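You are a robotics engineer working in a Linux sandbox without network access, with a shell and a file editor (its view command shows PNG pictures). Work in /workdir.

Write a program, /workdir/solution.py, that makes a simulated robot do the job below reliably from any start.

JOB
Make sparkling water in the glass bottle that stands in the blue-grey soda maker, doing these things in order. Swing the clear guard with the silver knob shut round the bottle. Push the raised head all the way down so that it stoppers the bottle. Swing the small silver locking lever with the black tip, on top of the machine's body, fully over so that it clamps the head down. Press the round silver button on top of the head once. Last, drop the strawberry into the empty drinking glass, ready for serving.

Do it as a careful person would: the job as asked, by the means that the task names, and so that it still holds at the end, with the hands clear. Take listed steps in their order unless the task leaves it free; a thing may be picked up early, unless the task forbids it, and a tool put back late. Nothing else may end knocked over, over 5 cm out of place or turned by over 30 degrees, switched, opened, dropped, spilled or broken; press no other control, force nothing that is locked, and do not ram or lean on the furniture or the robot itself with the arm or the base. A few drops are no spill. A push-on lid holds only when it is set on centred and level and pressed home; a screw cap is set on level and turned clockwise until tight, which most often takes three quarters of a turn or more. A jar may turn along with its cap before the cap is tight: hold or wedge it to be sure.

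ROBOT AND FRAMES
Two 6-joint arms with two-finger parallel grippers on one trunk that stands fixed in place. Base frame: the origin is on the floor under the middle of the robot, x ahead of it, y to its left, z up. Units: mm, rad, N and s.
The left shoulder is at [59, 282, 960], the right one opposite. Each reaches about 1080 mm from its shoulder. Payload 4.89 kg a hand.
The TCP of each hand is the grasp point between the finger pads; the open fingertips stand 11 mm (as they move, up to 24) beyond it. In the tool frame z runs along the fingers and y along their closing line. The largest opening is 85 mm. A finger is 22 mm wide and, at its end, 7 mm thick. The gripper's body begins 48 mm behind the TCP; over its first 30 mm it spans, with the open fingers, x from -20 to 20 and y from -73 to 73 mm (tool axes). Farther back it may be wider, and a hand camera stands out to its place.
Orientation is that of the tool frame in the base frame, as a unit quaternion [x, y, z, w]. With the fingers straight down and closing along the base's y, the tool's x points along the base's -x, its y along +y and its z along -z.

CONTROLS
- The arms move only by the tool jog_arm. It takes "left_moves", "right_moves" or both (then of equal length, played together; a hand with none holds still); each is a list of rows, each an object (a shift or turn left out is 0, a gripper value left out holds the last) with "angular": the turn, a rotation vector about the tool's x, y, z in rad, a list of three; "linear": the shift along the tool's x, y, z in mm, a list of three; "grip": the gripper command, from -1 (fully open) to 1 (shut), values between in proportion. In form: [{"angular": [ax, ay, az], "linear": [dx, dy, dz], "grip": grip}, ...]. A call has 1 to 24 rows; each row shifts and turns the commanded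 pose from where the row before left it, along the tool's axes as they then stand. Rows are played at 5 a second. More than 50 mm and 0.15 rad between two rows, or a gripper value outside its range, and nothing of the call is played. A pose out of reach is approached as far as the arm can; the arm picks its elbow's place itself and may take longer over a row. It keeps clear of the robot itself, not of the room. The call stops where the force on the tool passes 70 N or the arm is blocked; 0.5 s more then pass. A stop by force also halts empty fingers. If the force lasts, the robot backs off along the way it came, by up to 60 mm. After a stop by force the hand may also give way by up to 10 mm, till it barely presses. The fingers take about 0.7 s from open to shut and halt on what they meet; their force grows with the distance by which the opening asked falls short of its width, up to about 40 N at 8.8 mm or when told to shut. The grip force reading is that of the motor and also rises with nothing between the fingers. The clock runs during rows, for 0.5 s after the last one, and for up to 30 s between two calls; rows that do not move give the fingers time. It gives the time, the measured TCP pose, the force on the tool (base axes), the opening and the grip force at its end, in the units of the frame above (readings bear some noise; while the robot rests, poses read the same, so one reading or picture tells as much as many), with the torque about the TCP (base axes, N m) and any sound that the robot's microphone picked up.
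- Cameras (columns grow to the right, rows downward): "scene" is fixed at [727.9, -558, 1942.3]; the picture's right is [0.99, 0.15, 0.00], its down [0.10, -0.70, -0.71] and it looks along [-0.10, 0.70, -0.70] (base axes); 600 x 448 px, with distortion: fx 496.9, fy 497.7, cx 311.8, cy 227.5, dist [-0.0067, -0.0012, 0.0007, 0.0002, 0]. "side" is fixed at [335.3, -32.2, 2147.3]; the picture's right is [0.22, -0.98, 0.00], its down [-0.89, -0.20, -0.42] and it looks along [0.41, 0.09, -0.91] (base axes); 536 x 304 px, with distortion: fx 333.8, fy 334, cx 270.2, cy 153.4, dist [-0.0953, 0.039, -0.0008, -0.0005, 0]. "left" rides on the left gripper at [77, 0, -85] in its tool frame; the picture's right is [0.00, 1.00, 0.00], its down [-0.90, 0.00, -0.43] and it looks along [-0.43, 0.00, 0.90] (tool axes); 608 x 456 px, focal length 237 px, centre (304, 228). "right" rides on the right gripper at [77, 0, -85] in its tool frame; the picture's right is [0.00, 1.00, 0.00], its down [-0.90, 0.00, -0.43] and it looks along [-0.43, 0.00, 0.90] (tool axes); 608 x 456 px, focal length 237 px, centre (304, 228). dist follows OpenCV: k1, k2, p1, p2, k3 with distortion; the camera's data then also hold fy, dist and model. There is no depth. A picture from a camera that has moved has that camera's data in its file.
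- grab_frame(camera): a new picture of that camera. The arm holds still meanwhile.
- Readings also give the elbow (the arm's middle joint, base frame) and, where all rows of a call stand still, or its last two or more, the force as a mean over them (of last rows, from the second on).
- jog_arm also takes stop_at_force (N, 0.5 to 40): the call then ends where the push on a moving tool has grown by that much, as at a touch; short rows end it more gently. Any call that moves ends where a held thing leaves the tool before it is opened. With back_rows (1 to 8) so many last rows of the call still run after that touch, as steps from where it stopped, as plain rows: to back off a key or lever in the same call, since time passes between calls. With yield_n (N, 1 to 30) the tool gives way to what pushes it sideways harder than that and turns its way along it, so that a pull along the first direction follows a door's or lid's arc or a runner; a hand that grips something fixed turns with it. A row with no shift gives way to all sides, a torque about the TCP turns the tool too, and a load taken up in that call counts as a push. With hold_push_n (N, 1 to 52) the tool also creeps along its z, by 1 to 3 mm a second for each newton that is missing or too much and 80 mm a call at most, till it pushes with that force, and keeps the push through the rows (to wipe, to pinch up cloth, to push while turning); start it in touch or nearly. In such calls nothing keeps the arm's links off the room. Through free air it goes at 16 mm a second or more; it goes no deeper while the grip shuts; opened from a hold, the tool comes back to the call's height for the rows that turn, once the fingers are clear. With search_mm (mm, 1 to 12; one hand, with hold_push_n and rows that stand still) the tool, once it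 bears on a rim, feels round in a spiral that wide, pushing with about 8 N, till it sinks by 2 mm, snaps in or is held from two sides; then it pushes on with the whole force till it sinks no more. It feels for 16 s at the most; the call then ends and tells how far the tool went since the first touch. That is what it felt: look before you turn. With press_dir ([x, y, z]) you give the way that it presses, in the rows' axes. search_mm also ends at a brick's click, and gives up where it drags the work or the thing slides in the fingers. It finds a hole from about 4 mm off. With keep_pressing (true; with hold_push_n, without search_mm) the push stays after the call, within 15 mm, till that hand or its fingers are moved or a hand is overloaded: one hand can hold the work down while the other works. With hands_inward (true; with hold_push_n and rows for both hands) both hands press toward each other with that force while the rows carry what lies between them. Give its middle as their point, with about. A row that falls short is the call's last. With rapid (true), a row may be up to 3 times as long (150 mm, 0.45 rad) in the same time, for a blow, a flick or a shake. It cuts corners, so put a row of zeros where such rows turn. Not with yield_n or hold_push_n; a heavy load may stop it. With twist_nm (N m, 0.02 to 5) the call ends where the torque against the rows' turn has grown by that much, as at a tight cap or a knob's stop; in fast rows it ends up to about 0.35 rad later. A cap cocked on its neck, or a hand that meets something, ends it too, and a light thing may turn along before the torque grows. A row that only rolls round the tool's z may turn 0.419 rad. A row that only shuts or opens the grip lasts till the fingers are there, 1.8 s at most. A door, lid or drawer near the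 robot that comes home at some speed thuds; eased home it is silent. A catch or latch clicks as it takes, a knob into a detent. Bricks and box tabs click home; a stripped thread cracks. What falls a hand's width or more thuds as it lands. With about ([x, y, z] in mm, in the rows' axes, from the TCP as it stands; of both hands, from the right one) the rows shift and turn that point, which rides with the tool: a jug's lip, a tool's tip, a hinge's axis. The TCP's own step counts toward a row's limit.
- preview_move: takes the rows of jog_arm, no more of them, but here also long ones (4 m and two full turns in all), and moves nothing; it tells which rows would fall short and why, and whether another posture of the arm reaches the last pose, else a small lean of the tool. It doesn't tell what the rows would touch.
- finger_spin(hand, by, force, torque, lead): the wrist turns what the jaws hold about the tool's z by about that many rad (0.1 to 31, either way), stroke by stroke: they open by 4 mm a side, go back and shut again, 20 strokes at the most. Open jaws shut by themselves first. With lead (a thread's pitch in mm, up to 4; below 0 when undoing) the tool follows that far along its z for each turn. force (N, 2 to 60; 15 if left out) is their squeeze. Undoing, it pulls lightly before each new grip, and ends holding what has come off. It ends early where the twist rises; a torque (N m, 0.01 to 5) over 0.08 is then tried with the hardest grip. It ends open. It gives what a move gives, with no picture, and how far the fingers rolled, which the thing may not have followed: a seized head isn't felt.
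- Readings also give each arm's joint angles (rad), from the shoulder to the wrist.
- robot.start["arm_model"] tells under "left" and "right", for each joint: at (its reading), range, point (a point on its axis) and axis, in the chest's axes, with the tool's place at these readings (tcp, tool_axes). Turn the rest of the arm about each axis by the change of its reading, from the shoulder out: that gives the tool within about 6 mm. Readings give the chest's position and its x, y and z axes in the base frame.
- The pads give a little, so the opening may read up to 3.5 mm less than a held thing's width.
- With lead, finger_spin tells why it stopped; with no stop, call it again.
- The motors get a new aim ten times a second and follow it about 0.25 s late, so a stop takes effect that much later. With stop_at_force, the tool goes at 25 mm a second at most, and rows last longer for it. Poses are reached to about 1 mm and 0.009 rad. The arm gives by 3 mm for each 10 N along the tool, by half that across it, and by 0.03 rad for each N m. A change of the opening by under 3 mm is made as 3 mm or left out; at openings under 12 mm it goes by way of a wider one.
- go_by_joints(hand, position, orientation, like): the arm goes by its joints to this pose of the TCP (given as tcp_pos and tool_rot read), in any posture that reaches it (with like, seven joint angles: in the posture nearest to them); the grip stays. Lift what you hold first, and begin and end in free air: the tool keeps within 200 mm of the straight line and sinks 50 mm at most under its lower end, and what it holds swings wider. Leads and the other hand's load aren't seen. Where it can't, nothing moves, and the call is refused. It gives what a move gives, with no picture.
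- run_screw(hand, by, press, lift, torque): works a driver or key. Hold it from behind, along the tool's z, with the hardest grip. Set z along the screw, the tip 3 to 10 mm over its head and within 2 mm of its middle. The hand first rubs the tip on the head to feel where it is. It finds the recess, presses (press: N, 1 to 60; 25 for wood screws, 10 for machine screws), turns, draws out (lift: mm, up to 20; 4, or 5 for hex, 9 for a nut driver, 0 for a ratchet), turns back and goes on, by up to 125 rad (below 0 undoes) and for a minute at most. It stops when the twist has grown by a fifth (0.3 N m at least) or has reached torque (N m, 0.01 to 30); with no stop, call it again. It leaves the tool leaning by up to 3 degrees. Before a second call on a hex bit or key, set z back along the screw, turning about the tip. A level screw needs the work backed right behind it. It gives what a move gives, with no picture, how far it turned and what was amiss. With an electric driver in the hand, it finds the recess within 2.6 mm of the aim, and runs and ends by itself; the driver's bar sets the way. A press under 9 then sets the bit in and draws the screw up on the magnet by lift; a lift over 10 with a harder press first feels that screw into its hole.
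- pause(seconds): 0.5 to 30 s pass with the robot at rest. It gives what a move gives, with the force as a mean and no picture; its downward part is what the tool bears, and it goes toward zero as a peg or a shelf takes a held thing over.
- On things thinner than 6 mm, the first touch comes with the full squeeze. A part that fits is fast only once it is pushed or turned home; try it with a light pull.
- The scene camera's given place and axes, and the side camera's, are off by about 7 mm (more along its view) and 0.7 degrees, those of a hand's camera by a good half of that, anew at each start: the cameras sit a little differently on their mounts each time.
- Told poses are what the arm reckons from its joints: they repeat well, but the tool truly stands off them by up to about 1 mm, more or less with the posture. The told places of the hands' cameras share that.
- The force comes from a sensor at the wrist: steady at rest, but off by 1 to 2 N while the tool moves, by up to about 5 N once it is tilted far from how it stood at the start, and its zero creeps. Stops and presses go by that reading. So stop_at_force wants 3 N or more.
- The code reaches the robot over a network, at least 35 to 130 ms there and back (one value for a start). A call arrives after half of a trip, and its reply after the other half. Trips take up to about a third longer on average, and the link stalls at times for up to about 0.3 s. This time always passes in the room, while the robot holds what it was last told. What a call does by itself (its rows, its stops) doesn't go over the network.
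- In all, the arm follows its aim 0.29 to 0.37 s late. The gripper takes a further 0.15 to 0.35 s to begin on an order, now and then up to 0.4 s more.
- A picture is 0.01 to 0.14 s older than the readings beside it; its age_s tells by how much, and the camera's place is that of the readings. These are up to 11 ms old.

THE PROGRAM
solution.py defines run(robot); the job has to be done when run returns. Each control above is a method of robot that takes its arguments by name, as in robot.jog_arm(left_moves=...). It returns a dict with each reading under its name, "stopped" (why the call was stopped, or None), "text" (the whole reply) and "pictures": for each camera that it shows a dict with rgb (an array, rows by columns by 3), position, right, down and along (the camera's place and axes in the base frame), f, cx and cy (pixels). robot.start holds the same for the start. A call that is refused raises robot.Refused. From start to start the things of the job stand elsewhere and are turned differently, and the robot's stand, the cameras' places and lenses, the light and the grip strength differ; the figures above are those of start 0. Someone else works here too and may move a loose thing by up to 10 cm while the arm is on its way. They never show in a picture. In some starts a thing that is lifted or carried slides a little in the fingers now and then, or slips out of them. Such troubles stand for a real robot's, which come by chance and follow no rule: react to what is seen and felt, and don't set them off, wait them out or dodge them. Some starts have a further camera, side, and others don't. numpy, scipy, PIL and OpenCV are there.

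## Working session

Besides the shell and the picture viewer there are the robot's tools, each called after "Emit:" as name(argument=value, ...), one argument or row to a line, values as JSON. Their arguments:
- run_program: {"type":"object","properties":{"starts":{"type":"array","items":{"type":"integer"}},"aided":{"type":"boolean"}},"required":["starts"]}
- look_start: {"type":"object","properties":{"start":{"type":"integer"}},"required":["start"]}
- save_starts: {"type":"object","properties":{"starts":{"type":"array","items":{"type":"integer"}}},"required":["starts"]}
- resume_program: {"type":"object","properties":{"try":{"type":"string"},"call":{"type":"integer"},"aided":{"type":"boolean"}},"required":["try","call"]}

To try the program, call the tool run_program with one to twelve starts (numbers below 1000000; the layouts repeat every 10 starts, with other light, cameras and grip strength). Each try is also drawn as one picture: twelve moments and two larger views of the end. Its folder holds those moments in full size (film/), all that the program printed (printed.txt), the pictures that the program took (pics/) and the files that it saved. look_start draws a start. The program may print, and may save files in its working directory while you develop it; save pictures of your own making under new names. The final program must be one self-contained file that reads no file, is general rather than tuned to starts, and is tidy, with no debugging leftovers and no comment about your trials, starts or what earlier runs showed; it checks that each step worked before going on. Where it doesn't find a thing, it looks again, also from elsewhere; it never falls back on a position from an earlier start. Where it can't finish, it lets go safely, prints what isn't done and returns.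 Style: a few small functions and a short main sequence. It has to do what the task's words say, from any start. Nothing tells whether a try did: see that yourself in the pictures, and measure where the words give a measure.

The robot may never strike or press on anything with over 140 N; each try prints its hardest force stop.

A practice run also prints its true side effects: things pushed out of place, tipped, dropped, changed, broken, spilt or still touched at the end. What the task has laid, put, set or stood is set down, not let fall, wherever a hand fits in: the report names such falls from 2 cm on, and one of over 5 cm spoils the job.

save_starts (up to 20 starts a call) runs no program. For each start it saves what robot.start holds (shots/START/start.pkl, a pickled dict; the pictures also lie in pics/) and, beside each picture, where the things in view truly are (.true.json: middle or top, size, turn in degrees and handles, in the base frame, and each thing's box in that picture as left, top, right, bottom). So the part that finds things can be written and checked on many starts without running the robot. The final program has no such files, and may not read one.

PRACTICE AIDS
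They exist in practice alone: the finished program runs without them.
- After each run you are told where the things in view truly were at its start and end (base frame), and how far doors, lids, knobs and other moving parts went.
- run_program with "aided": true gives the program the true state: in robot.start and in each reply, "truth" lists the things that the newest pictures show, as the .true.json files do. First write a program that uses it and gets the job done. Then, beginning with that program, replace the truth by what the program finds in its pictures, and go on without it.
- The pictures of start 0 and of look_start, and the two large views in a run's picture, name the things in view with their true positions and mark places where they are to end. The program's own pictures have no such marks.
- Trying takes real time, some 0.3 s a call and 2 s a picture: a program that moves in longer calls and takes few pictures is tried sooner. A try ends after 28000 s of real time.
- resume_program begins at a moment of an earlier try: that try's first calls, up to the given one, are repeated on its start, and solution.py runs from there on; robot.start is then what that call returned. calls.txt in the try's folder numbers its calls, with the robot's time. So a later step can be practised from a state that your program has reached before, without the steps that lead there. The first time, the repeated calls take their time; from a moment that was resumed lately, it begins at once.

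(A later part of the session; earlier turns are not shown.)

```bash
cd /workdir && cat w/p1_motion.py
```

```text
"""Make sparkling water with the soda maker, then drop the strawberry into the glass.

Lengths are in mm. Machine coordinates are (front, side, height), from the point of the
worktop under the button; the locking lever is on the positive side. A pose of the tool is
(position, axes), a pose of the machine (x, y, z, yaw).
"""
from itertools import product

import cv2
import numpy as np
from scipy import ndimage, optimize
from scipy.spatial.transform import Rotation

UP = np.array([0.0, 0.0, 1.0])

# The hand, in tool axes: its camera, and a corner of the shut fingertips.
CAMERA_AT = np.array([77.0, 0.0, -85.0])
TIP = np.array([11.0, 7.0, 24.0])

# The things, as they are built.
HEAD_TOP, HEAD_TRAVEL, BUTTON_TOP = 269.5, 154.0, 272.5
HINGE, KNOB_HEIGHT, KNOB_WIDTH = (50.0, -64.0), 120.0, 22.0
LEVER_PIVOT, PADDLE_RADIUS, PADDLE_HEIGHT = (-87.7, 42.4), 42.0, 289.0
GLASS_RADIUS, GLASS_HEIGHT = 32.0, 90.0
BERRY_RADIUS, BERRY_HEIGHT = 20.0, 29.0


class Failed(Exception):
    """A step of the job cannot be completed."""


# ---------------------------------------------------------------- geometry

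def unit(v):
    return np.asarray(v, float) / np.linalg.norm(v)


def turn(vector):
    return cv2.Rodrigues(np.asarray(vector, float))[0]


def heading(angle):
    return np.array([np.cos(angle), np.sin(angle), 0.0])


def bearing(v):
    return np.arctan2(v[1], v[0])


def placed(points, pose):
    """Machine coordinates to the base frame."""
    return pose[:3] + np.asarray(points, float) @ turn(UP * pose[3]).T


def tool_axes(azimuth, tilt, roll=0.0):
    """Fingers down, the wrist leaning by tilt toward azimuth; at roll 0 the camera is on that side."""
    return turn(UP * azimuth) @ turn([0, np.pi + tilt, 0]) @ turn(UP * (np.pi + roll))


def view_pose(eye, target, roll):
    """Tool pose whose camera, at eye, shows target clear of the fingers."""
    back = np.asarray(eye, float) - target
    axes = tool_axes(bearing(back), np.arccos(unit(back)[2]), roll) @ turn([0, 0.25, 0])
    return eye - axes @ CAMERA_AT, axes


def fingertip_pose(point, axes, toward):
    """Tool pose that puts the edge of the shut fingertips that leads in a direction at point."""
    side = np.sign(np.round(toward @ axes, 1))
    return point - axes @ (TIP * [side[0], side[1], 1]), axes


def backed(pose, distance):
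    """The pose drawn back along the fingers."""
    return pose[0] - distance * pose[1][:, 2], pose[1]


def raised(pose, distance):
    return pose[0] + distance * UP, pose[1]


def box(low, high, pose):
    """An upright box as (centre, half sizes, axes), from two corners in the frame of a pose."""
    return placed(np.add(low, high) / 2, pose), np.subtract(high, low) / 2, turn(UP * pose[3])


def distance_to(boxes, points):
    """Distance of each point from the nearest of the boxes."""
    return np.min([np.linalg.norm(np.maximum(np.abs((points - centre) @ axes) - half, 0), axis=-1)
                   for centre, half, axes in boxes], axis=0)


# ---------------------------------------------------------------- arms

def hand_balls(gap):
    """Balls (x, y, z, radius) in tool axes that cover the hand; the first two are the finger pads."""
    fingers = [(0, sign * y, z, radius) for y, z, radius in
               ((gap / 2 + 1, 13, 11), (gap / 2 + 6, -14, 15), (gap / 2 + 14, -36, 19), (gap / 4 + 32, -65, 22))
               for sign in (1, -1)]
    body = [(0, 0, -z, 43) for z in (115, 150, 190, 230, 265)]
    return np.array(fingers + body + [(0, 0, -75, 30), (82, 0, -96, 27), (-42, 0, -98, 26)], float)


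class Arm:
    """One arm: its kinematics, its latest readings and its moves."""

    def __init__(self, robot, side):
        self.robot, self.side, self.outward = robot, side, 1 if side == "left" else -1
        model, chest = robot.start["arm_model"][side], np.array(robot.start["chest position"])
        self.joints = [i for i, axis in enumerate(model["axis"]) if np.any(axis)]
        self.zero = np.array(model["at"])[self.joints]
        self.low, self.high = np.array(model["range"])[self.joints].T + [[0.15], [-0.15]]
        self.low[[2, 4]], self.high[4] = 0.3, np.pi - 0.3  # away from a stretched elbow or wrist
        self.points = np.array(model["point"])[self.joints] + chest
        self.spins = np.array([unit(model["axis"][i]) for i in self.joints])
        self.rest = model["tcp"] + chest, Rotation.from_matrix(np.transpose(model["tool_axes"])).as_matrix()
        self.read(robot.start)

    def read(self, reply):
        self.pos = np.array(reply[self.side + "_tcp_pos"], float)
        self.axes = Rotation.from_quat(reply[self.side + "_tool_rot"]).as_matrix()
        self.q = np.array(reply[self.side + "_joint angles"])[self.joints]
        self.gap = reply[self.side + "_finger_gap"]
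        self.squeeze = reply[self.side + "_grasp_force"]

    def forward(self, q):
        """Tool position and axes, and a point on and the direction of each joint's axis."""
        rot, shift, points, spins = np.eye(3), np.zeros(3), [], []
        for spin, point, angle in zip(self.spins, self.points, q - self.zero):
            points.append(rot @ point + shift)
            spins.append(rot @ spin)
            rot = rot @ turn(spin * angle)
            shift = points[-1] - rot @ point
        return rot @ self.rest[0] + shift, rot @ self.rest[1], np.array(points), np.array(spins)

    def solve(self, pose, q):
        """Joint angles for a pose, searched from q; None where it is out of comfortable reach."""
        for _ in range(30):
            pos, axes, points, spins = self.forward(q)
            error = np.r_[(pose[0] - pos) / 300, cv2.Rodrigues(pose[1] @ axes.T)[0].ravel()]
            if np.abs(error).max() < 2e-3:
                return q if self.low[5] < q[5] < self.high[5] else None
            jacobian = np.vstack([np.cross(spins, pos - points).T / 300, spins.T])
            step = jacobian.T @ np.linalg.solve(jacobian @ jacobian.T + 2e-3 * np.eye(6), error)
            q = q + step * min(1.0, 0.5 / np.abs(step).max())
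            q = np.r_[np.clip(q, self.low, self.high)[:5], (q[5] + np.pi) % (2 * np.pi) - np.pi]
        return None

    def postures(self, poses):
        """Joint angles along the poses, or None where the arm can't follow them."""
        found = []
        for pose in poses:
            q = self.solve(pose, found[-1] if found else self.zero)
            if q is None or (found and np.abs(q - found[-1]).max() > 1.5):
                return None
            found.append(q)
        return found

    def balls(self, q, gap):
        """Centres and radii of balls that cover the hand, the wrist and the forearm."""
        pos, axes, points, _ = self.forward(q)
        hand, wrist = hand_balls(gap), pos - 242 * axes[:, 2]
        links = np.vstack([np.linspace(points[2], points[3], 7),
                           points[3] + np.outer([-0.2, 0.35, 0.7], points[4] - points[3]),
                           wrist + np.outer([0.4, 0.8, 1.25], points[4] - wrist)])
        return np.vstack([pos + hand[:, :3] @ axes.T, links]), np.r_[hand[:, 3], np.full(len(links), 48.0)]

    def jog(self, rows, **options):
        """Play rows and note any click; tells whether they were stopped early."""
        self.clicked = False
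        for first in range(0, len(rows), 24):
            reply = self.robot.jog_arm(**{self.side + "_moves": rows[first:first + 24]}, **options)
            self.read(reply)
            self.clicked |= "click" in reply["text"]
            LOG(self, reply)  # DEV
            if reply["stopped"]:
                return True
        return False

    def move(self, poses, step=40.0, force=None):
        """Go straight from pose to pose, step mm a row; tells whether something stopped the hand."""
        rows, pos, axes = [], self.pos, self.axes
        for to_pos, to_axes in poses:
            swing = Rotation.from_matrix(axes.T @ to_axes).as_rotvec()
            count = int(max(np.linalg.norm(to_pos - pos) / step, np.linalg.norm(swing) / 0.14)) + 1
            rows += [{"linear": ((to_pos - pos) @ axes @ turn(swing * k / count) / count).tolist(),
                      "angular": (swing / count).tolist()} for k in range(count)]
            pos, axes = to_pos, to_axes
        return self.jog(rows, **({"stop_at_force": force} if force else {}))

    def open_to(self, gap):
        if abs(gap - self.gap) > 1:
            self.jog([{"grip": float(np.clip(1 - gap / 42.5, -1, 1))}])


class Scene:
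    """The two arms, and what is known of the things on the worktop."""

    def __init__(self, robot):
        self.robot = robot
        self.arms = [Arm(robot, "left"), Arm(robot, "right")]
        self.mounts = {camera: np.zeros(6) for camera in robot.start["pictures"]}
        self.machine = self.guard = self.glass = self.berry = self.leaves = None
        self.lift, self.views = HEAD_TRAVEL, []

    def point(self, front, side, height):
        return placed((front, side, height), self.machine)

    def guard_frame(self, angle):
        return np.r_[self.point(*HINGE, 0), self.machine[3] - angle]

    def knob(self, angle):
        """The middle of the guard's knob when the guard is open by angle."""
        return placed((23, 109, KNOB_HEIGHT), self.guard_frame(angle))

    def guard_boxes(self, angles):
        return [box(low, (2, 130, 224), self.guard_frame(angle))
                for angle in angles for low in ((-2, 0, 18), (-67, 126, 18))]

    def obstacles(self):
        head = UP * self.lift
        parts = [((-145, -65, 0), (-15, 65, 270)), ((-15, -65, 0), (55, 65, 18)), ((-15, -66, 0), (52, 42, 224)),
                 ((-126, -13, 270), (-100, 13, 468)), ((-95, 35, 270), (-33, 97, 298)),
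                 ((-70, -65, 200) + head, (50, 65, 270) + head), ((50, -45, 252) + head, (90, 45, 266) + head),
                 ((-134, -20, 270) + head, (-38, 20, 300) + head)]
        boxes = [box(low, high, self.machine) for low, high in parts]
        boxes += self.guard_boxes(np.linspace(0, 2.1, 8) if self.guard is None else [self.guard])
        if self.glass is not None:
            boxes += [box((-33, -14, 0), (33, 14, GLASS_HEIGHT), np.r_[self.glass, k * np.pi / 4]) for k in range(4)]
        return boxes

    def room(self, arm, postures, gap, floor, touching=False):
        """Free room round the arm in each posture, above a floor that high over the worktop."""
        balls = [arm.balls(q, gap) for q in postures]
        centres, radii = np.array([b[0] for b in balls]), balls[0][1]
        other = self.arms[arm is self.arms[0]]
        far_centres, far_radii = other.balls(other.q, other.gap)
        room = (np.linalg.norm(centres[:, :, None] - far_centres, axis=-1) - far_radii - 25).min(-1)
        if self.machine is not None:
            room = np.min([room, distance_to(self.obstacles(), centres), centres[..., 2] - self.machine[2] - floor], 0)
        return (room - radii)[:, 2 if touching else 0:].min(1)

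    def choose(self, options, path, gap, touching=False, enough=12.0):
        """The first option (arm, ...) whose path has room enough, else the one with most room."""
        best, most = None, 2.0
        for option in options:
            postures = option[0].postures(path(*option[1:]))
            room = self.room(option[0], postures, gap, -40, touching).min() if postures else 0.0
            if room > most:
                best, most = option, room
            if room >= enough:
                break
        if best is None:
            raise Failed("no arm gets there with room to spare")
        NOTE("choose", best[0].side, np.array(best[1:]), "room", round(most))  # DEV
        return best

    def free_way(self, arm, goal):
        """Postures that lead the arm to a goal posture, by a detour where the direct way is tight."""
        ends = self.room(arm, [arm.q, goal], arm.gap, 25)
        random = np.random.default_rng(0)
        for spread in np.linspace(0, 1, 400):
            via = np.clip((arm.q + goal) / 2 + spread * random.normal(size=6), arm.low, arm.high)
            way = np.vstack([np.linspace(a, b, int(np.abs(b - a).max() / 0.07) + 2)[1:]
                             for a, b in ((arm.q, via), (via, goal))])
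            needed = np.min([end - 4 + 60 * np.abs(way - q).max(1) for end, q in zip(ends, (arm.q, goal))], axis=0)
            if np.all(self.room(arm, way, arm.gap, 25) >= np.minimum(needed, 25)):
                NOTE("way", arm.side, "spread", round(spread, 2), "rows", len(way))  # DEV
                return way
        raise Failed("no free way for the arm")

    def travel(self, arm, pose):
        """Take the hand to a pose through free air; tells whether it got there."""
        goal = arm.solve(pose, arm.zero)
        if goal is None:
            raise Failed("a pose is out of reach")
        if np.abs(goal - arm.q).max() > 0.01:
            arm.move([arm.forward(q)[:2] for q in self.free_way(arm, goal)[:-1]] + [pose], 48)
        return np.linalg.norm(arm.pos - pose[0]) < 10

    def park(self, arm, aim=(660.0, 0.0, 1100.0)):
        """Draw the arm back to where its camera overlooks the worktop."""
        self.travel(arm, view_pose(np.array([360.0, arm.outward * 350, 1430]), np.array(aim), -arm.outward * 1.2))

    def picture(self, camera):
        return View(self.robot.grab_frame(camera=camera)["pictures"][camera], self.mounts[camera])
```

```bash
cd /workdir && cat w/p2_vision.py w/p3_things.py
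```

```text
# ---------------------------------------------------------------- pictures

class View:
    """A picture and its camera; mount is that camera's shift and turn from where it is told to be."""

    def __init__(self, picture, mount):
        self.rgb, self.mount = np.asarray(picture["rgb"], np.float32)[..., :3], mount
        self.position = np.array(picture["position"], float)
        self.axes = np.column_stack([picture[key] for key in ("right", "down", "along")])
        self.focal = np.array([picture["f"], picture.get("fy", picture["f"])])
        self.middle = np.array([picture["cx"], picture["cy"]]) - 0.5
        self.radial = picture.get("dist", [0.0, 0.0])[:2]
        red, green, blue = cv2.split(cv2.GaussianBlur(self.rgb, (0, 0), 0.7) + 10)
        self.cool = green + blue - 2 * red
        self.teal = np.log(green / red)

    def camera(self, mount=None):
        mount = self.mount if mount is None else mount
        return self.position + self.axes @ mount[:3], self.axes @ turn(mount[3:])

    def pixels(self, points, mount=None):
        position, axes = self.camera(mount)
        local = (points - position) @ axes
        flat = local[..., :2] / np.maximum(local[..., 2:], 1.0)
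        square = np.minimum((flat ** 2).sum(-1, keepdims=True), 2.0)
        return self.middle + self.focal * flat * (1 + self.radial[0] * square + self.radial[1] * square ** 2)


def sample(image, pixels, outside=np.nan):
    """The image's values at pixels (column, row)."""
    return ndimage.map_coordinates(image, np.moveaxis(pixels[..., ::-1], -1, 0), order=1, cval=outside)


# ---------------------------------------------------------------- finding the machine

def rounded_box(low, high, radius):
    """Points whose hull is a box with rounded edges."""
    low, high = np.array(low, float) + radius, np.array(high, float) - radius
    spokes = np.array([unit(d) for d in product((0, 1, 2), repeat=3) if any(d)])
    return np.vstack([np.where(corner, high, low) + radius * spokes * (2 * np.array(corner) - 1)
                      for corner in product((0, 1), repeat=3)])


def machine_parts(lift):
    """The machine's foot, walls, top, head and the head's bracket, each as the points of its hull."""
    return [rounded_box((-145, -64, 0), (55, 64, 21), 8),
            rounded_box((-143, -64.5, 10), (-20, -54, 225), 1),
            rounded_box((-143, 54, 10), (-20, 64.5, 225), 1),
            rounded_box((-143, -64.5, 226), (-72, 64.5, 270), 9),
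            rounded_box((-69, -65, 226.5), (49, 65, 269), 12) + UP * lift,
            rounded_box((-132, -16, 270), (-40, 16, 296), 5) + UP * lift]


def rough_poses(views, lift):
    """The likeliest machine poses: those that put its parts where the pictures are blue-grey."""
    cell, corner, shape = 20.0, np.array([200.0, -700.0, 700.0]), (55, 70, 45)
    grid = corner + cell * np.moveaxis(np.indices(shape), 0, -1)
    votes = 0.0
    for view in views:
        colour = np.clip((view.teal - np.percentile(view.teal, 85)) / 0.1, 0, 1)
        votes = votes + sample(cv2.GaussianBlur(colour, (0, 0), 3), view.pixels(grid), 0.0)
    inside = np.vstack([part.min(0) + np.array(list(product((0.12, 0.5, 0.88), repeat=3))) * np.ptp(part, axis=0)
                        for part in machine_parts(lift)])
    found = []
    for yaw in np.radians(np.arange(0, 360, 15)):
        steps = np.rint(placed(inside, np.array([0, 0, 0, yaw])) / cell).astype(int) + (9, 9, 0)
        score = sum(votes[i:i + 37, j:j + 52, k:k + 21] for i, j, k in steps)
        best = np.unravel_index(score.argmax(), score.shape)
        found.append((score.max(), np.r_[corner + cell * np.add(best, (9, 9, 0)), yaw]))
    return [pose for _, pose in sorted(found, key=lambda item: -item[0])[:3]]


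def outline(view, pose, parts):
    """Points on the machine's outline in a view (machine coordinates), and the outward normals there."""
    flats = [view.pixels(placed(part, pose)).astype(np.float32) for part in parts]
    rings = [cv2.convexHull(flat, returnPoints=False)[:, 0] for flat in flats]
    hulls, points, normals = [flat[ring] for flat, ring in zip(flats, rings)], [], []
    for part, flat, ring in zip(parts[:-1], flats, rings):  # the bracket only hides other edges
        for a, b in zip(ring, np.roll(ring, -1)):
            edge = flat[b] - flat[a]
            for share in np.linspace(0, 1, min(int(np.linalg.norm(edge) / 4), 60) + 2)[1:-1]:
                normal = unit([edge[1], -edge[0]])
                beyond = tuple((flat[a] + share * edge + 3 * normal).tolist())
                if all(cv2.pointPolygonTest(hull, beyond, False) < 0 for hull in hulls):
                    points.append(part[a] + share * (part[b] - part[a]))
                    normals.append(normal)
    return np.reshape(points, (-1, 3)), np.reshape(normals, (-1, 2))


def match_outline(view, pose, parts, reach):
    """Outline points, their normals, and where along these the picture's blue-grey ends."""
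    points, normals = outline(view, pose, parts)
    start, offsets = view.pixels(placed(points, pose)), np.arange(-reach, reach + 0.1, 0.25)
    line = start[:, None] + offsets[:, None] * normals[:, None]
    drop = np.nan_to_num(sample(view.cool, line - normals[:, None]) - sample(view.cool, line + normals[:, None]))
    drop *= sample(view.teal, line - 2.5 * normals[:, None], -1.0) > np.percentile(view.teal, 80)
    best = drop.argmax(1)
    seen = (drop.max(1) > 12) & (best > 0) & (best < len(offsets) - 1)
    in_picture = np.isfinite(sample(view.cool, start)).sum()
    return points[seen], normals[seen], line[np.arange(len(line)), best][seen], in_picture


def fit_machine(views, pose, lift, calibrate=False):
    """Refine the pose on the outlines, with calibrate the cameras' mounts too; also gives the share that fits."""
    parts = machine_parts(lift)
    mounts = list({id(view.mount): view.mount for view in views}.values()) if calibrate else []
    spread = np.tile([2.5, 2.5, 3.0, 0.005, 0.005, 0.005], len(mounts))

    def misses(state):
        for k, mount in enumerate(mounts):
            mount[:] = state[4 + 6 * k:10 + 6 * k]
        return np.concatenate([((view.pixels(placed(points, state[:4])) - seen) * normals).sum(1)
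                               for view, (points, normals, seen, _) in zip(views, matches)])

    state = np.concatenate([pose] + mounts)
    for reach in (14, 10, 7, 4, 3, 2):
        matches = [match_outline(view, state[:4], parts, reach) for view in views]
        if sum(len(match[0]) for match in matches) < 30:
            return pose, 0.0
        state = optimize.least_squares(lambda s: np.r_[misses(s) / (0.2 * reach), 2 * s[4:] / spread], state,
                                       loss="soft_l1", x_scale="jac", max_nfev=15).x
    return state[:4], np.sum(np.abs(misses(state)) < 1.0) / max(sum(match[3] for match in matches), 200)


# ---------------------------------------------------------------- finding the other things

CELL = 1.5


def worktop_grid(scene, height):
    """Points at this height over all of the worktop that the hands reach."""
    x, y = np.meshgrid(np.arange(250, 1050, CELL), np.arange(-550, 550, CELL), indexing="ij")
    return np.stack([x, y, np.full(x.shape, scene.machine[2] + height)], -1)


def peak(scores):
    """The cell that the views' score maps agree on best, and its score."""
    score = np.tensordot([0.3, 0.7], np.sort(scores, axis=0)[-2:], 1)
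    best = np.unravel_index(score.argmax(), score.shape)
    NOTE("peak", round(score.max(), 2), "next", round(score[np.hypot(*(np.indices(score.shape).T - best).T) > 33].max(), 2), np.array([s[best] for s in scores]))  # DEV
    return best, score[best]


def find_glass(scene, views):
    """The middle of the glass's foot, found by its bright rim; None where no rim shows."""
    grid, scores = worktop_grid(scene, GLASS_HEIGHT - 2), []
    free = distance_to([box((-145, -65, 0), (55, 65, 200), scene.machine)], grid) > 20
    for view in views:
        pale, score = sample(np.log(view.rgb[..., 2] + 20), view.pixels(grid)), 0.0
        for angle in np.linspace(0, 2 * np.pi, 32, endpoint=False):
            inner, rim, outer = (np.roll(pale, np.rint(-heading(angle)[:2] * radius / CELL).astype(int), (0, 1))
                                 for radius in GLASS_RADIUS + np.array([-6, 0, 6]))
            score += np.nan_to_num(np.clip((rim - np.maximum(inner, outer)) / 0.1, 0, 1)) / 32
        scores.append(cv2.GaussianBlur(score, (0, 0), 0.8) * free)
    best, score = peak(scores)
    return np.r_[grid[best][:2], scene.machine[2]] if score > 0.48 else None


def berry_colours(view):
    """Masks of the strawberry's red and of its leaves' green."""
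    red, green, blue = cv2.split(cv2.GaussianBlur(view.rgb, (0, 0), 0.7))
    return (((red > 1.9 * green + 5) & (red > 1.9 * blue + 5)).astype(np.float32),
            ((green > 1.05 * red) & (green > 1.3 * blue + 3)).astype(np.float32))


def find_berry(scene, views):
    """The point under the strawberry and the bearing of its leaves, each None where it isn't seen."""
    grid = worktop_grid(scene, BERRY_HEIGHT / 2)
    maps = [[sample(mask, view.pixels(grid), 0.0) for mask in berry_colours(view)] for view in views]
    scores = [cv2.blur(red, (15, 15)) - 1.5 * cv2.blur(red, (61, 61)) for red, _ in maps]
    best, score = peak(scores)
    if score < 0.48:
        return None, None
    near = np.linalg.norm(grid - grid[best], axis=-1) < 32
    trust = [(s[best] > 0.45) / np.linalg.norm(view.position - grid[best]) ** 3 for s, view in zip(scores, views)]
    red, green = np.average([[mask[near] for mask in masks] for masks in maps], axis=0, weights=trust)
    middle = np.average(grid[near], axis=0, weights=red + 0.5 * green)
    leaves = np.average(grid[near], axis=0, weights=green) - middle if green.sum() > 4 else np.zeros(3)
    return np.r_[middle[:2], scene.machine[2]], bearing(leaves) if np.linalg.norm(leaves) > 7 else None


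def find_guard(scene, views):
    """How far the guard is open, found by the glints of its silver knob; None where no knob shows."""
    angles = np.radians(np.arange(0, 121))
    knobs, scores = np.array([scene.knob(angle) for angle in angles]), []
    spots = np.array([(x, y) for x, y in product(range(-8, 9, 2), repeat=2) if x * x + y * y <= 72])
    for view in views:
        grey = np.log(view.rgb.mean(-1) + 20)
        busy = np.minimum(*(np.abs(cv2.Sobel(grey, cv2.CV_32F, *order)) for order in ((1, 0), (0, 1))))
        scores.append(sample(busy, view.pixels(knobs[:, None] + spots @ view.axes.T[:2]), 0.15).mean(1))
    score = np.exp(np.mean(np.log(np.add(scores, 0.01)), axis=0))
    NOTE("guard", np.degrees(angles[score.argmax()]).round(), score.max().round(2), "next", score[np.abs(angles - angles[score.argmax()]) > 0.25].max().round(2))  # DEV
    return angles[score.argmax()] if score.max() > 0.25 else None


def is_bare(scene, point):
    """Whether the pictures show plain wood round this point of the worktop."""
    patch = point + np.array([(x, y, 0) for x, y in product(range(-30, 31, 6), repeat=2)])
    colours = [[sample(view.rgb[..., k], view.pixels(patch), 0.0) for k in range(3)] for view in scene.views]
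    return sum(np.all((red > 1.4 * blue) & (green > 0.6 * red) & (red > 70)) for red, green, blue in colours) >= 2


# ---------------------------------------------------------------- looking

def observe(scene, more=(), calibrate=False):
    """Look with all cameras and bring the scene up to date; tells whether the machine was seen."""
    scene.views = views = [scene.picture(camera) for camera in scene.mounts] + list(more)
    guesses = rough_poses(views, scene.lift) + ([] if scene.machine is None else [scene.machine])
    pose, share = max((fit_machine(views, guess, scene.lift) for guess in guesses), key=lambda fit: fit[1])
    if calibrate:
        pose, share = fit_machine(views, pose, scene.lift, calibrate)
    elif scene.machine is not None:
        pose[2] = scene.machine[2]
    if share > 0.2:
        scene.machine = pose
    NOTE("machine", pose * [1, 1, 1, 57.3], "share", round(share, 2))  # DEV
    if scene.machine is not None:
        scene.glass = find_glass(scene, views)
        scene.berry, scene.leaves = find_berry(scene, views)
        NOTE("glass", scene.glass, "berry", scene.berry, scene.leaves and round(np.degrees(scene.leaves)))  # DEV
    return share > 0.2


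def look_closer(scene, attempt=0):
    """Two views of the machine and its surroundings from each hand, from new places at each attempt."""
    def path(azimuth, roll):
        return [view_pose(scene.point(-20, 0, 440) + (330 + 40 * attempt) * heading(azimuth),
                          scene.point(-10, 0, 190 - 60 * attempt), roll)]

    views = []
    for arm in scene.arms:
        toward = bearing(arm.points[1] - scene.machine[:3])
        for swing, way in ((0.15, 1), (-0.6, -1)):
            options = [(arm, toward + arm.outward * (swing - 0.25 * attempt) * share, arm.outward * way * roll)
                       for share in (1, 0.5) for roll in (1.5, 1.0, 0.5, 0.0)]
            scene.travel(arm, path(*scene.choose(options, path, arm.gap, enough=40)[1:])[0])
            views.append(scene.picture(arm.side))
        scene.park(arm)
    return views


def survey(scene):
    """Find the machine and its guard, and calibrate the cameras on it."""
    for aim in ((660, 0, 1100), (660, 200, 1000), (660, -200, 1000)):
        for arm in scene.arms:
            scene.park(arm, aim)
        if observe(scene):
            break
    else:
        raise Failed("the soda maker was not found")
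    for attempt in range(3):
        if observe(scene, look_closer(scene, attempt), calibrate=True):
            scene.guard = find_guard(scene, scene.views)
            if scene.guard is not None:
                return
    raise Failed("the guard's knob was not found")


def search(scene, *things):
    """Make sure that these things of the scene are located, looking from elsewhere if they aren't."""
    for attempt in range(4):
        missing = [thing for thing in things if getattr(scene, thing) is None]
        if not missing:
            return
        for arm in scene.arms:
            scene.park(arm)
        observe(scene, look_closer(scene, attempt - 1) if attempt else ())
    if any(getattr(scene, thing) is None for thing in things):
        raise Failed("the " + " and the ".join(missing) + " could not be found")


def approach(scene, options, path, gap):
    """Bring a hand to the start of a path at the machine, as it stands then; gives the arm and the path."""
    for _ in range(4):
        arm, *choice = scene.choose(options(), path, gap, touching=True)
        scene.park(scene.arms[arm is scene.arms[0]])
        arm.open_to(gap)
        scene.travel(arm, path(*choice)[0])
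        if observe(scene) and np.linalg.norm(path(*choice)[0][0] - arm.pos) < 15:
            return arm, choice
        scene.park(arm)
        observe(scene)
    raise Failed("the hand could not be lined up with the machine")
```

```bash
cd /workdir && cat w/p4_steps.py w/dev.py w/build.sh; cat runs/008_start20/log.txt; cat runs/008_start25/log.txt
```

```text
# ---------------------------------------------------------------- the soda maker

def shut_guard(scene):
    def grasp(angle, tilt, roll):
        return backed((scene.knob(angle), tool_axes(scene.machine[3] - angle, tilt, roll)), 17)

    def path(*choice):
        swing = [grasp(angle, *choice) for angle in np.linspace(scene.guard, 0.08, 12)]
        return [backed(swing[0], 70)] + swing + [backed(swing[-1], 70)]

    for _ in range(4):
        clear_guard_swing(scene)
        arm, choice = approach(scene, lambda: product(scene.arms, (0.6, 0.8, 0.4, 1.0), (0.0, np.pi)), path, 45)
        start, *swing, _ = path(*choice)
        if not berry_in_swing(scene) and not arm.move([start, swing[0]], 5, force=6):
            arm.open_to(KNOB_WIDTH - 4)
            if abs(arm.gap - KNOB_WIDTH) < 3 and not arm.move(swing, 5, force=15):
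                arm.move([grasp(-0.07, *choice)], 1.5, force=6)
            arm.open_to(45)
        arm.move([backed((arm.pos, arm.axes), 70)])
        scene.guard = None
        scene.park(arm)
        observe(scene)
        scene.guard = find_guard(scene, scene.views)
        if scene.guard is None:
            survey(scene)
        if scene.guard < 0.07:
            return
    raise Failed("the guard does not stay shut")


def lower_head(scene):
    def press(height, side, swing, tilt):
        return fingertip_pose(scene.point(18, side, height), tool_axes(scene.machine[3] + swing, tilt), -UP)

    def options():
        return product(scene.arms, (-38, 38), (0.0, 0.6, -0.6, 1.2, -1.2), (0.8, 1.0))

    def path(*choice):
        return [press(HEAD_TOP + scene.lift + 30, *choice), press(HEAD_TOP + scene.lift, *choice)]

    arm, choice = approach(scene, options, path, 0)
    blocked = arm.move([path(*choice)[0], press(HEAD_TOP + 10, *choice)], 5, force=20)
    if not blocked:
        arm.move([press(HEAD_TOP - 12, *choice)], 1.5, force=14)
    scene.lift = max(arm.pos[2] - press(HEAD_TOP, *choice)[0][2], 0.0)
    arm.move([raised((arm.pos, arm.axes), 50)])
    NOTE("lift", scene.lift)  # DEV
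    if scene.lift > 5:
        raise Failed(f"the head stopped {scene.lift:.0f} mm short")


def lock_head(scene):
    def push(angle, swing, tilt, roll):
        yaw = scene.machine[3]
        point = (scene.point(*LEVER_PIVOT, PADDLE_HEIGHT) + PADDLE_RADIUS * heading(yaw + angle)
                 + 3 * heading(yaw + angle + np.pi / 2))
        return fingertip_pose(point, tool_axes(yaw + np.pi / 2 + swing, tilt, roll), heading(yaw - np.pi / 4))

    def options():
        return product(scene.arms[::-1], (0.0, -0.3, 0.3), (0.7, 0.9, 0.5), (np.pi / 2, -np.pi / 2))

    def path(*choice):
        arc = [push(angle, *choice) for angle in np.linspace(1.83, 0.12, 13)]
        return [raised(arc[0], 50)] + arc

    for _ in range(3):
        arm, choice = approach(scene, options, path, 0)
        felt = arm.move(path(*choice), 4, force=8) or arm.move([push(-0.2, *choice)], 1.2, force=5)
        short = (arm.pos - push(0, *choice)[0]) @ heading(scene.machine[3] + np.pi / 2)
        NOTE("lever", felt, short)  # DEV
        clear = arm.pos + 8 * heading(scene.machine[3] + np.pi / 2), arm.axes
        arm.move([clear, raised(clear, 50)], 15)
        if felt and abs(short) < 5:
            return
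    raise Failed("the lever did not come up against its stop")


def press_button(scene):
    def press(height, swing, tilt, roll):
        return fingertip_pose(scene.point(0, 0, height), tool_axes(scene.machine[3] + swing, tilt, roll), -UP)

    def options():
        return product(scene.arms[::-1], (np.pi / 2, 0.8, 0.0, -0.8), (0.7, 0.9), (np.pi / 2, -np.pi / 2))

    def path(*choice):
        return [press(BUTTON_TOP + 55, *choice), press(BUTTON_TOP + 8, *choice)]

    arm, choice = approach(scene, options, path, 0)
    arm.move(path(*choice), 15)
    felt = arm.move([press(BUTTON_TOP - 10, *choice)], 1.2, force=6)
    depth = press(BUTTON_TOP, *choice)[0][2] - arm.pos[2]
    NOTE("button", felt, depth, arm.clicked)  # DEV
    pressed = arm.clicked or (felt and 0 < depth < 5)
    arm.move([path(*choice)[0]], 15)
    scene.park(arm)
    if not pressed:
        raise Failed("the button did not click")


# ---------------------------------------------------------------- the strawberry

def holds_berry(arm):
    return arm.gap > 15 and arm.squeeze > 1.0


def berry_pose(point, azimuth, tilt):
    """Tool pose that holds the strawberry, lying on point, between the ends of the pads."""
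    return backed((point + UP * BERRY_HEIGHT / 2, tool_axes(azimuth, tilt)), 15.5)


def grasp_options(scene, arms):
    """Ways to take the strawberry, the upright ones across its width first."""
    along = np.pi if scene.leaves is None else scene.leaves
    options = product(arms, along + np.radians(np.arange(0, 360, 15)), (0.0, 0.25, -0.25, 0.45, -0.45))
    return sorted(options, key=lambda o: round(abs(np.sin(o[1] - along)) + abs(o[2]), 2) + 0.1 * np.cos(o[1]))


def pick_berry(scene, arms):
    """Take the strawberry with one of the arms and lift it a little; gives that arm, or None after a miss."""
    def path(*choice):
        grasp = berry_pose(scene.berry, *choice)
        return [backed(grasp, 85), backed(grasp, 40), grasp]

    arm, *choice = scene.choose(grasp_options(scene, arms), path, 54)
    scene.park(scene.arms[arm is scene.arms[0]])
    arm.open_to(54)
    aimed = scene.berry
    scene.travel(arm, path(*choice)[0])
    observe(scene)
    if scene.berry is None or np.linalg.norm(scene.berry - aimed) > 12:
        return None
    arm.move(path(*choice)[:2], 20)
    if not arm.move(path(*choice)[2:], 4, force=5):
        for gap in range(42, 17, -3):
            arm.open_to(gap)
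            if arm.squeeze > 2.5:
                break
    arm.move([backed((arm.pos, arm.axes), 12)], 6)
    if holds_berry(arm):
        return arm
    withdraw(scene, arm)
    return None


def withdraw(scene, arm):
    """Open the fingers, draw them back and look at what they have left."""
    arm.open_to(max(arm.gap, 46))
    arm.move([backed((arm.pos, arm.axes), 85)], 20)
    observe(scene)


def berry_in_swing(scene, point=None, margin=BERRY_RADIUS + 5):
    point = scene.berry if point is None else point
    swept = scene.guard_boxes(np.linspace(0, scene.guard, 40))
    return point is not None and distance_to(swept, point + UP * 20) < margin


def clear_guard_swing(scene):
    """Set the strawberry aside if the guard would sweep it along."""
    for _ in range(5):
        search(scene, "berry")
        if not berry_in_swing(scene):
            return
        shifts = [length * heading(angle) for length in (40, 60, 80, 110, 150) for angle in np.arange(0, 6.2, 0.3)]
        spots = [spot for spot in scene.berry + np.array(shifts) if not berry_in_swing(scene, spot, 50)
                 and distance_to(scene.obstacles(), np.linspace(scene.berry, spot, 8)[3:] + UP * 20).min() > 45
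                 and is_bare(scene, spot)]
        if not spots:
            raise Failed("no place to set the strawberry out of the guard's way")
        arm = pick_berry(scene, scene.arms)
        if arm:
            taken = berry_pose(scene.berry, 0, 0)[0] - scene.berry
            lowest = arm.pos + 12 * arm.axes[:, 2]

            def path(spot):
                return [(lowest + (spots[spot] - scene.berry) * share + UP * 10, arm.axes) for share in (0.5, 1)]

            over = path(scene.choose([(arm, k) for k in range(len(spots))], path, 46)[1])[-1]
            arm.move([over], 8)
            arm.move([raised(over, -10)], 2, force=3)
            withdraw(scene, arm)
            scene.park(arm)
    raise Failed("the strawberry still lies in the guard's way")


def release_path(scene, azimuth):
    """Tool poses from where the hand's camera sees the glass's rim to where the fingertips are just above it."""
    release = scene.glass + UP * (GLASS_HEIGHT + 4 + TIP[2]), tool_axes(azimuth, 0)
    return [(release[0] + 50 * UP - 25 * heading(azimuth), release[1]), raised(release, 25), release]


def release_options(arms, azimuth):
    return [(arm, azimuth + turn_by) for arm in arms for turn_by in sorted(np.arange(-3.0, 3.1, 0.25), key=abs)]


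def drop_into_glass(scene, arm):
    """Carry the held strawberry to the glass and let go over its rim."""
    def path(azimuth):
        return release_path(scene, azimuth)

    arm.move([backed((arm.pos, arm.axes), 70)], 20)
    for _ in range(4):
        search(scene, "glass")
        if not holds_berry(arm):
            break
        _, azimuth = scene.choose(release_options([arm], bearing(arm.axes[:, 0])), path, 46)
        aimed = scene.glass
        scene.travel(arm, path(azimuth)[0])
        observe(scene)
        if holds_berry(arm) and scene.glass is not None and np.linalg.norm(scene.glass - aimed) < 12:
            look, above, release = path(azimuth)
            if not arm.move([above], 15) and not arm.move([release], 3, force=4):
                arm.open_to(46)
            arm.move([above, look], 15)
    observe(scene)


def serve_berry(scene):
    for _ in range(7):
        search(scene, "berry", "glass")
        if np.linalg.norm(scene.berry - scene.glass) < GLASS_RADIUS - 5:
            return
        arms = [arm for arm in scene.arms[::-1]
                if any(arm.postures(release_path(scene, azimuth)) for _, azimuth in release_options([arm], np.pi))]
        arms.sort(key=lambda arm: -arm.outward * scene.glass[1])
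        arm = pick_berry(scene, arms)
        if arm:
            drop_into_glass(scene, arm)
            if holds_berry(arm):
                raise Failed("the hand could not be lined up with the glass")
    raise Failed("the strawberry did not end up in the glass")


# ---------------------------------------------------------------- the job

def let_go(scene):
    """Leave both hands empty and clear of the work."""
    for arm in scene.arms:
        scene.park(arm)


def run(robot):
    scene = Scene(robot)
    steps = [(survey, "find the soda maker"), (shut_guard, "shut the guard"), (lower_head, "push the head down"),
             (lock_head, "swing the locking lever over"), (press_button, "press the button"),
             (serve_berry, "drop the strawberry into the glass")]
    try:
        while steps:
            NOTE("=====", steps[0][1])  # DEV
            steps[0][0](scene)
            steps.pop(0)
    except (Failed, robot.Refused) as trouble:
        print(f"Stopped: {trouble}. Not done: " + ", ".join(name for _, name in steps) + ".")
    let_go(scene)


_LOG = open("log.txt", "w")
np.set_printoptions(precision=2, suppress=True, linewidth=200)


def NOTE(*a):
    print(*a, file=_LOG, flush=True)


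def LOG(arm, r):
    extra = [l[:170] for l in r["text"].split("\n") if not l.startswith(("left_", "right_", "chest", "t:", "left joints", "right joints"))]
    NOTE("  t", r["t"], arm.side[0], arm.pos, "F", r[arm.side + "_force"], "gap", arm.gap, arm.squeeze, *extra)
#!/bin/bash
# build.sh dev|final
cd /workdir
if [ "$1" = final ]; then cat w/p1_motion.py w/p2_vision.py w/p3_things.py w/p4_steps.py | grep -v '# DEV$' > solution.py
else cat w/p1_motion.py w/p2_vision.py w/p3_things.py w/p4_steps.py w/dev.py > solution.py; fi
python3 -m py_compile solution.py && wc -l solution.py
===== find the soda maker
way left spread 0.0 rows 14
  t 3.5 l [ 458.7  311.5 1386.4] F [4.1, -0.2, -0.1] gap 85.2 0.1
way right spread 0.0 rows 14
  t 7.0 r [ 459.1 -311.6 1386.8] F [-0.6, -0.7, 0.0] gap 85.2 0.0
machine [772.03  23.13 957.19 134.6 ] share 0.65
peak 0.73 next 0.36 [0.52 0.82 0.15 0.18]
peak 0.82 next 0.24 [0.79 0.84 0.58 0.6 ]
glass [ 700.   -115.    957.19] berry [557.22  29.75 957.19] 156
choose left [2.94 1.5 ] room 106
way left spread 0.0 rows 22
  t 14.1 l [ 532.8    5.8 1339.5] F [5.5, -0.8, -2.2] gap 85.2 0.1
choose left [ 2.19 -1.5 ] room 86
way left spread 0.0 rows 24
  t 19.7 l [ 685.   240.9 1338.7] F [4.3, -0.6, 0.1] gap 85.2 0.0
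way left spread 0.0 rows 12
  t 22.8 l [ 458.7  312.6 1386.5] F [4.7, -0.3, 0.4] gap 85.2 0.1
choose right [-2.89 -1.5 ] room 110
way right spread 0.0 rows 22
  t 27.9 r [ 530.1    0.6 1338.9] F [-2.0, -1.5, 1.1] gap 85.2 0.0
choose right [-2.14  1.5 ] room 124
way right spread 0.0 rows 22
  t 33.0 r [ 699. -225. 1337.] F [-0.3, -0.8, 0.3] gap 85.2 0.1
way right spread 0.0 rows 10
  t 35.9 r [ 458.2 -310.1 1387.3] F [0.0, -0.9, 0.8] gap 85.2 0.0
machine [771.95  21.77 950.03 134.8 ] share 0.73
peak 0.89 next 0.35 [0.59 0.68 0.47 0.43 0.89 0.89 0.45 0.59]
peak 0.83 next 0.21 [0.81 0.84 0.64 0.78 0.72 0.73 0.79 0.82]
glass [ 695.5  -118.    950.03] berry [557.46  26.28 950.03] 154
guard 90.0 0.37 next 0.12
===== shut the guard
way left spread 0.0 rows 2
  t 41.6 l [ 458.8  311.3 1386.5] F [4.2, -0.3, 0.6] gap 85.2 0.1
way right spread 0.0 rows 2
  t 42.7 r [ 458.2 -311.6 1386.4] F [-0.4, -0.7, 0.8] gap 85.2 0.1
===== find the soda maker
way left spread 0.0 rows 14
  t 3.5 l [ 459.1  311.6 1386.5] F [-1.3, 0.8, -0.8] gap 85.1 0.0
way right spread 0.0 rows 14
  t 7.0 r [ 459.9 -311.6 1386.9] F [-1.3, -1.4, -1.2] gap 85.1 0.0
machine [743.25 -17.64 943.04 131.45] share 0.39
peak 0.71 next 0.33 [0.07 0.96 0.11 0.05]
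peak 0.79 next 0.18 [0.65 0.39 0.43 0.85]
glass [ 694.   -134.5   943.04] berry [611.77  48.7  943.04] None
choose left [2.88 1.5 ] room 105
way left spread 0.0 rows 22
  t 14.3 l [ 503.2  -19.4 1325.6] F [0.7, 1.9, 0.6] gap 85.1 0.1
choose left [ 2.13 -1.5 ] room 86
way left spread 0.0 rows 24
  t 19.9 l [ 672.2  204.2 1324.2] F [-1.3, 1.5, -1.5] gap 85.1 0.0
way left spread 0.0 rows 10
  t 22.7 l [ 458.3  311.1 1385.6] F [-0.9, 2.0, -0.4] gap 85.1 0.0
choose right [-2.92 -1.5 ] room 111
way right spread 0.0 rows 22
  t 27.9 r [ 500.2  -32.5 1324. ] F [0.3, 0.1, 0.2] gap 85.1 0.0
choose right [-2.17  1.5 ] room 124
way right spread 0.0 rows 22
  t 33.1 r [ 660.2 -262.4 1326.9] F [-1.6, -1.1, -0.8] gap 85.1 0.1
way right spread 0.0 rows 8
  t 35.6 r [ 458.8 -312.4 1385.5] F [-0.5, -1.3, -0.8] gap 85.1 0.0
machine [733.91 -13.86 953.4  134.83] share 0.7
peak 0.92 next 0.4 [0.81 0.93 0.48 0.26 0.75 0.68 0.9  0.69]
peak 0.84 next 0.13 [0.8  0.81 0.6  0.85 0.74 0.74 0.74 0.81]
glass [ 683.5 -143.5  953.4] berry [603.42  59.44 953.4 ] 151
guard 91.0 0.39 next 0.13
===== shut the guard
choose left [3.42 0.25] room 13
  t 42.6 l [ 458.6  311.3 1385.5] F [-1.4, 1.6, -0.6] gap 54.3 0.1
way left spread 0.27 rows 25
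  t 48.6 l [ 555.7   52.4 1058.1] F [-0.3, -0.1, 0.3] gap 54.3 0.1
  t 49.5 l [ 580.8   52.9 1066. ] F [-0.6, 0.1, 0.6] gap 54.3 0.0
machine [733.31 -14.59 953.4  134.85] share 0.56
peak 0.89 next 0.37 [0.81 0.92 0.15 0.27]
peak 0.83 next 0.12 [0.82 0.84 0.69 0.29]
glass [ 683.5 -143.5  953.4] berry [602.51  57.8  953.4 ] 141
  t 53.9 l [ 589.7   53.8 1021.9] F [-0.5, 0.1, 1.6] gap 54.3 0.1
  t 56.8 l [599.1  56.6 983.3] F [0.2, 0.0, 1.6] gap 54.3 0.0
  t 58.1 l [599.2  56.6 983.4] F [0.3, 0.2, 1.8] gap 42.3 0.1
  t 59.6 l [599.1  56.6 983.4] F [0.2, 0.1, 1.6] gap 39.2 0.1
  t 61.1 l [599.2  56.6 983.4] F [0.0, 0.2, 1.8] gap 36.4 0.1
  t 62.6 l [599.1  56.6 983.5] F [0.0, 0.3, 2.0] gap 33.9 11.8
  t 63.9 l [595.7  55.3 994.7] F [0.8, -0.4, 0.6] gap 35.3 0.0 stopped in row 3 (left hand): the held thing left the tool; the commanded pose is now the measured one
  t 65.4 l [595.7  55.2 994.7] F [0.6, -0.2, 0.7] gap 45.9 0.0
  t 67.1 l [ 574.7   49.8 1076.8] F [0.6, 0.3, 0.6] gap 45.9 0.1
machine [733.49 -14.48 953.4  134.85] share 0.57
peak 0.89 next 0.38 [0.81 0.92 0.22 0.26]
peak 0.83 next 0.12 [0.83 0.83 0.66 0.45]
glass [ 683.5 -143.5  953.4] berry [601.22  56.58 953.4 ] 143
choose left [3.54 0.25] room 21
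  t 71.8 l [ 574.8   49.8 1076.5] F [0.7, -0.3, 0.5] gap 54.0 0.2
way left spread 0.0 rows 2
  t 73.0 l [ 578.1   46.6 1065.4] F [0.1, -0.1, 0.9] gap 54.0 0.1
machine [733.64 -14.27 953.4  134.67] share 0.57
peak 0.89 next 0.38 [0.81 0.93 0.08 0.26]
peak 0.83 next 0.13 [0.82 0.83 0.7  0.13]
glass [ 683.5 -143.5  953.4] berry [601.59  56.24 953.4 ] 143
  t 77.2 l [ 589.5   51.5 1022.5] F [0.8, 0.2, 0.9] gap 54.0 0.1
  t 80.1 l [597.6  55.1 981.8] F [0.4, -0.3, 0.7] gap 54.0 0.1
  t 81.4 l [597.5  55.1 981.9] F [0.3, -0.1, 0.5] gap 42.0 0.0
  t 83.0 l [597.5  55.1 981.9] F [0.3, -0.2, 0.6] gap 39.2 0.0
  t 84.4 l [597.5  55.1 981.9] F [0.4, -0.5, 0.8] gap 36.1 0.1
  t 86.0 l [597.5  55.  982.2] F [0.1, -0.5, 1.5] gap 33.6 0.8
  t 87.3 l [597.3  54.9 983.1] F [0.0, 0.6, 3.3] gap 31.9 6.9
  t 88.5 l [595.1  54.  993.8] F [0.1, 0.0, 0.2] gap 29.7 0.1 stopped in row 3 (left hand): the held thing left the tool; the commanded pose is now the measured one
  t 89.8 l [595.2  53.8 993.9] F [0.3, -0.4, 0.1] gap 46.5 0.0
  t 91.5 l [ 575.2   46.1 1076.4] F [0.9, 0.1, 0.1] gap 46.5 0.0
machine [733.67 -14.3  953.4  134.58] share 0.56
peak 0.89 next 0.39 [0.81 0.92 0.12 0.26]
peak 0.83 next 0.12 [0.82 0.84 0.74 0.28]
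glass [ 683.5 -143.5  953.4] berry [601.23  55.82 953.4 ] 143
choose left [8.52 0.  ] room 13
  t 95.8 l [ 575.3   46.  1076.4] F [0.4, 0.2, 0.3] gap 54.3 0.0
way left spread 0.08 rows 21
  t 100.9 l [ 601.6   55.3 1068.2] F [0.2, -1.5, 1.0] gap 54.3 0.1
machine [733.84 -14.12 953.4  134.98] share 0.61
peak 0.89 next 0.37 [0.81 0.92 0.08 0.26]
peak 0.83 next 0.12 [0.83 0.83 0.63 0.  ]
glass [ 683.5 -143.5  953.4] berry [602.61  58.45 953.4 ] 159
  t 105.2 l [ 602.4   58.5 1023.7] F [0.5, -0.2, 0.8] gap 54.3 0.2
  t 108.1 l [602.5  58.8 982.9] F [0.3, -0.5, 1.1] gap 54.3 0.1
  t 109.4 l [602.4  58.8 982.9] F [0.2, -0.2, 0.9] gap 42.3 0.1
  t 110.9 l [602.4  58.8 982.9] F [0.0, -0.4, 1.0] gap 39.5 0.0
  t 112.4 l [602.4  58.8 982.9] F [0.2, -0.4, 1.2] gap 36.4 0.0
  t 113.9 l [602.4  58.8 982.9] F [-0.1, -0.7, 1.1] gap 33.6 0.0
  t 115.4 l [602.5  58.8 983.1] F [0.4, -0.2, 1.6] gap 31.9 4.7
  t 116.5 l [602.3  58.8 995. ] F [0.3, -0.3, -0.6] gap 31.9 3.7
choose left [3] room 18
  t 118.8 l [547.9  29.2 993.8] F [0.5, 0.4, 0.7] gap 31.9 4.8
  t 121.0 l [546.4  29.2 982.8] F [0.5, -0.4, 1.0] gap 31.9 4.8 stopped in row 6 (left hand): the force on the tool changed by as much as was asked; the commanded pose now lies on the row's line, as far along as the tool got
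  t 122.5 l [546.4  29.2 982.9] F [0.7, -0.3, 0.6] gap 45.9 0.1
  t 124.2 l [ 546.6   30.2 1068. ] F [0.1, -0.2, -0.1] gap 45.9 0.1
machine [734.01 -14.05 953.4  134.92] share 0.57
peak 0.89 next 0.38 [0.81 0.92 0.05 0.26]
peak 0.83 next 0.11 [0.82 0.83 0.56 0.  ]
glass [ 683.5 -143.5  953.4] berry [548.1   30.15 953.4 ] 160
way left spread 0.11 rows 22
  t 132.4 l [ 458.5  311.4 1386.4] F [-0.7, 1.1, -0.5] gap 45.9 0.1
```

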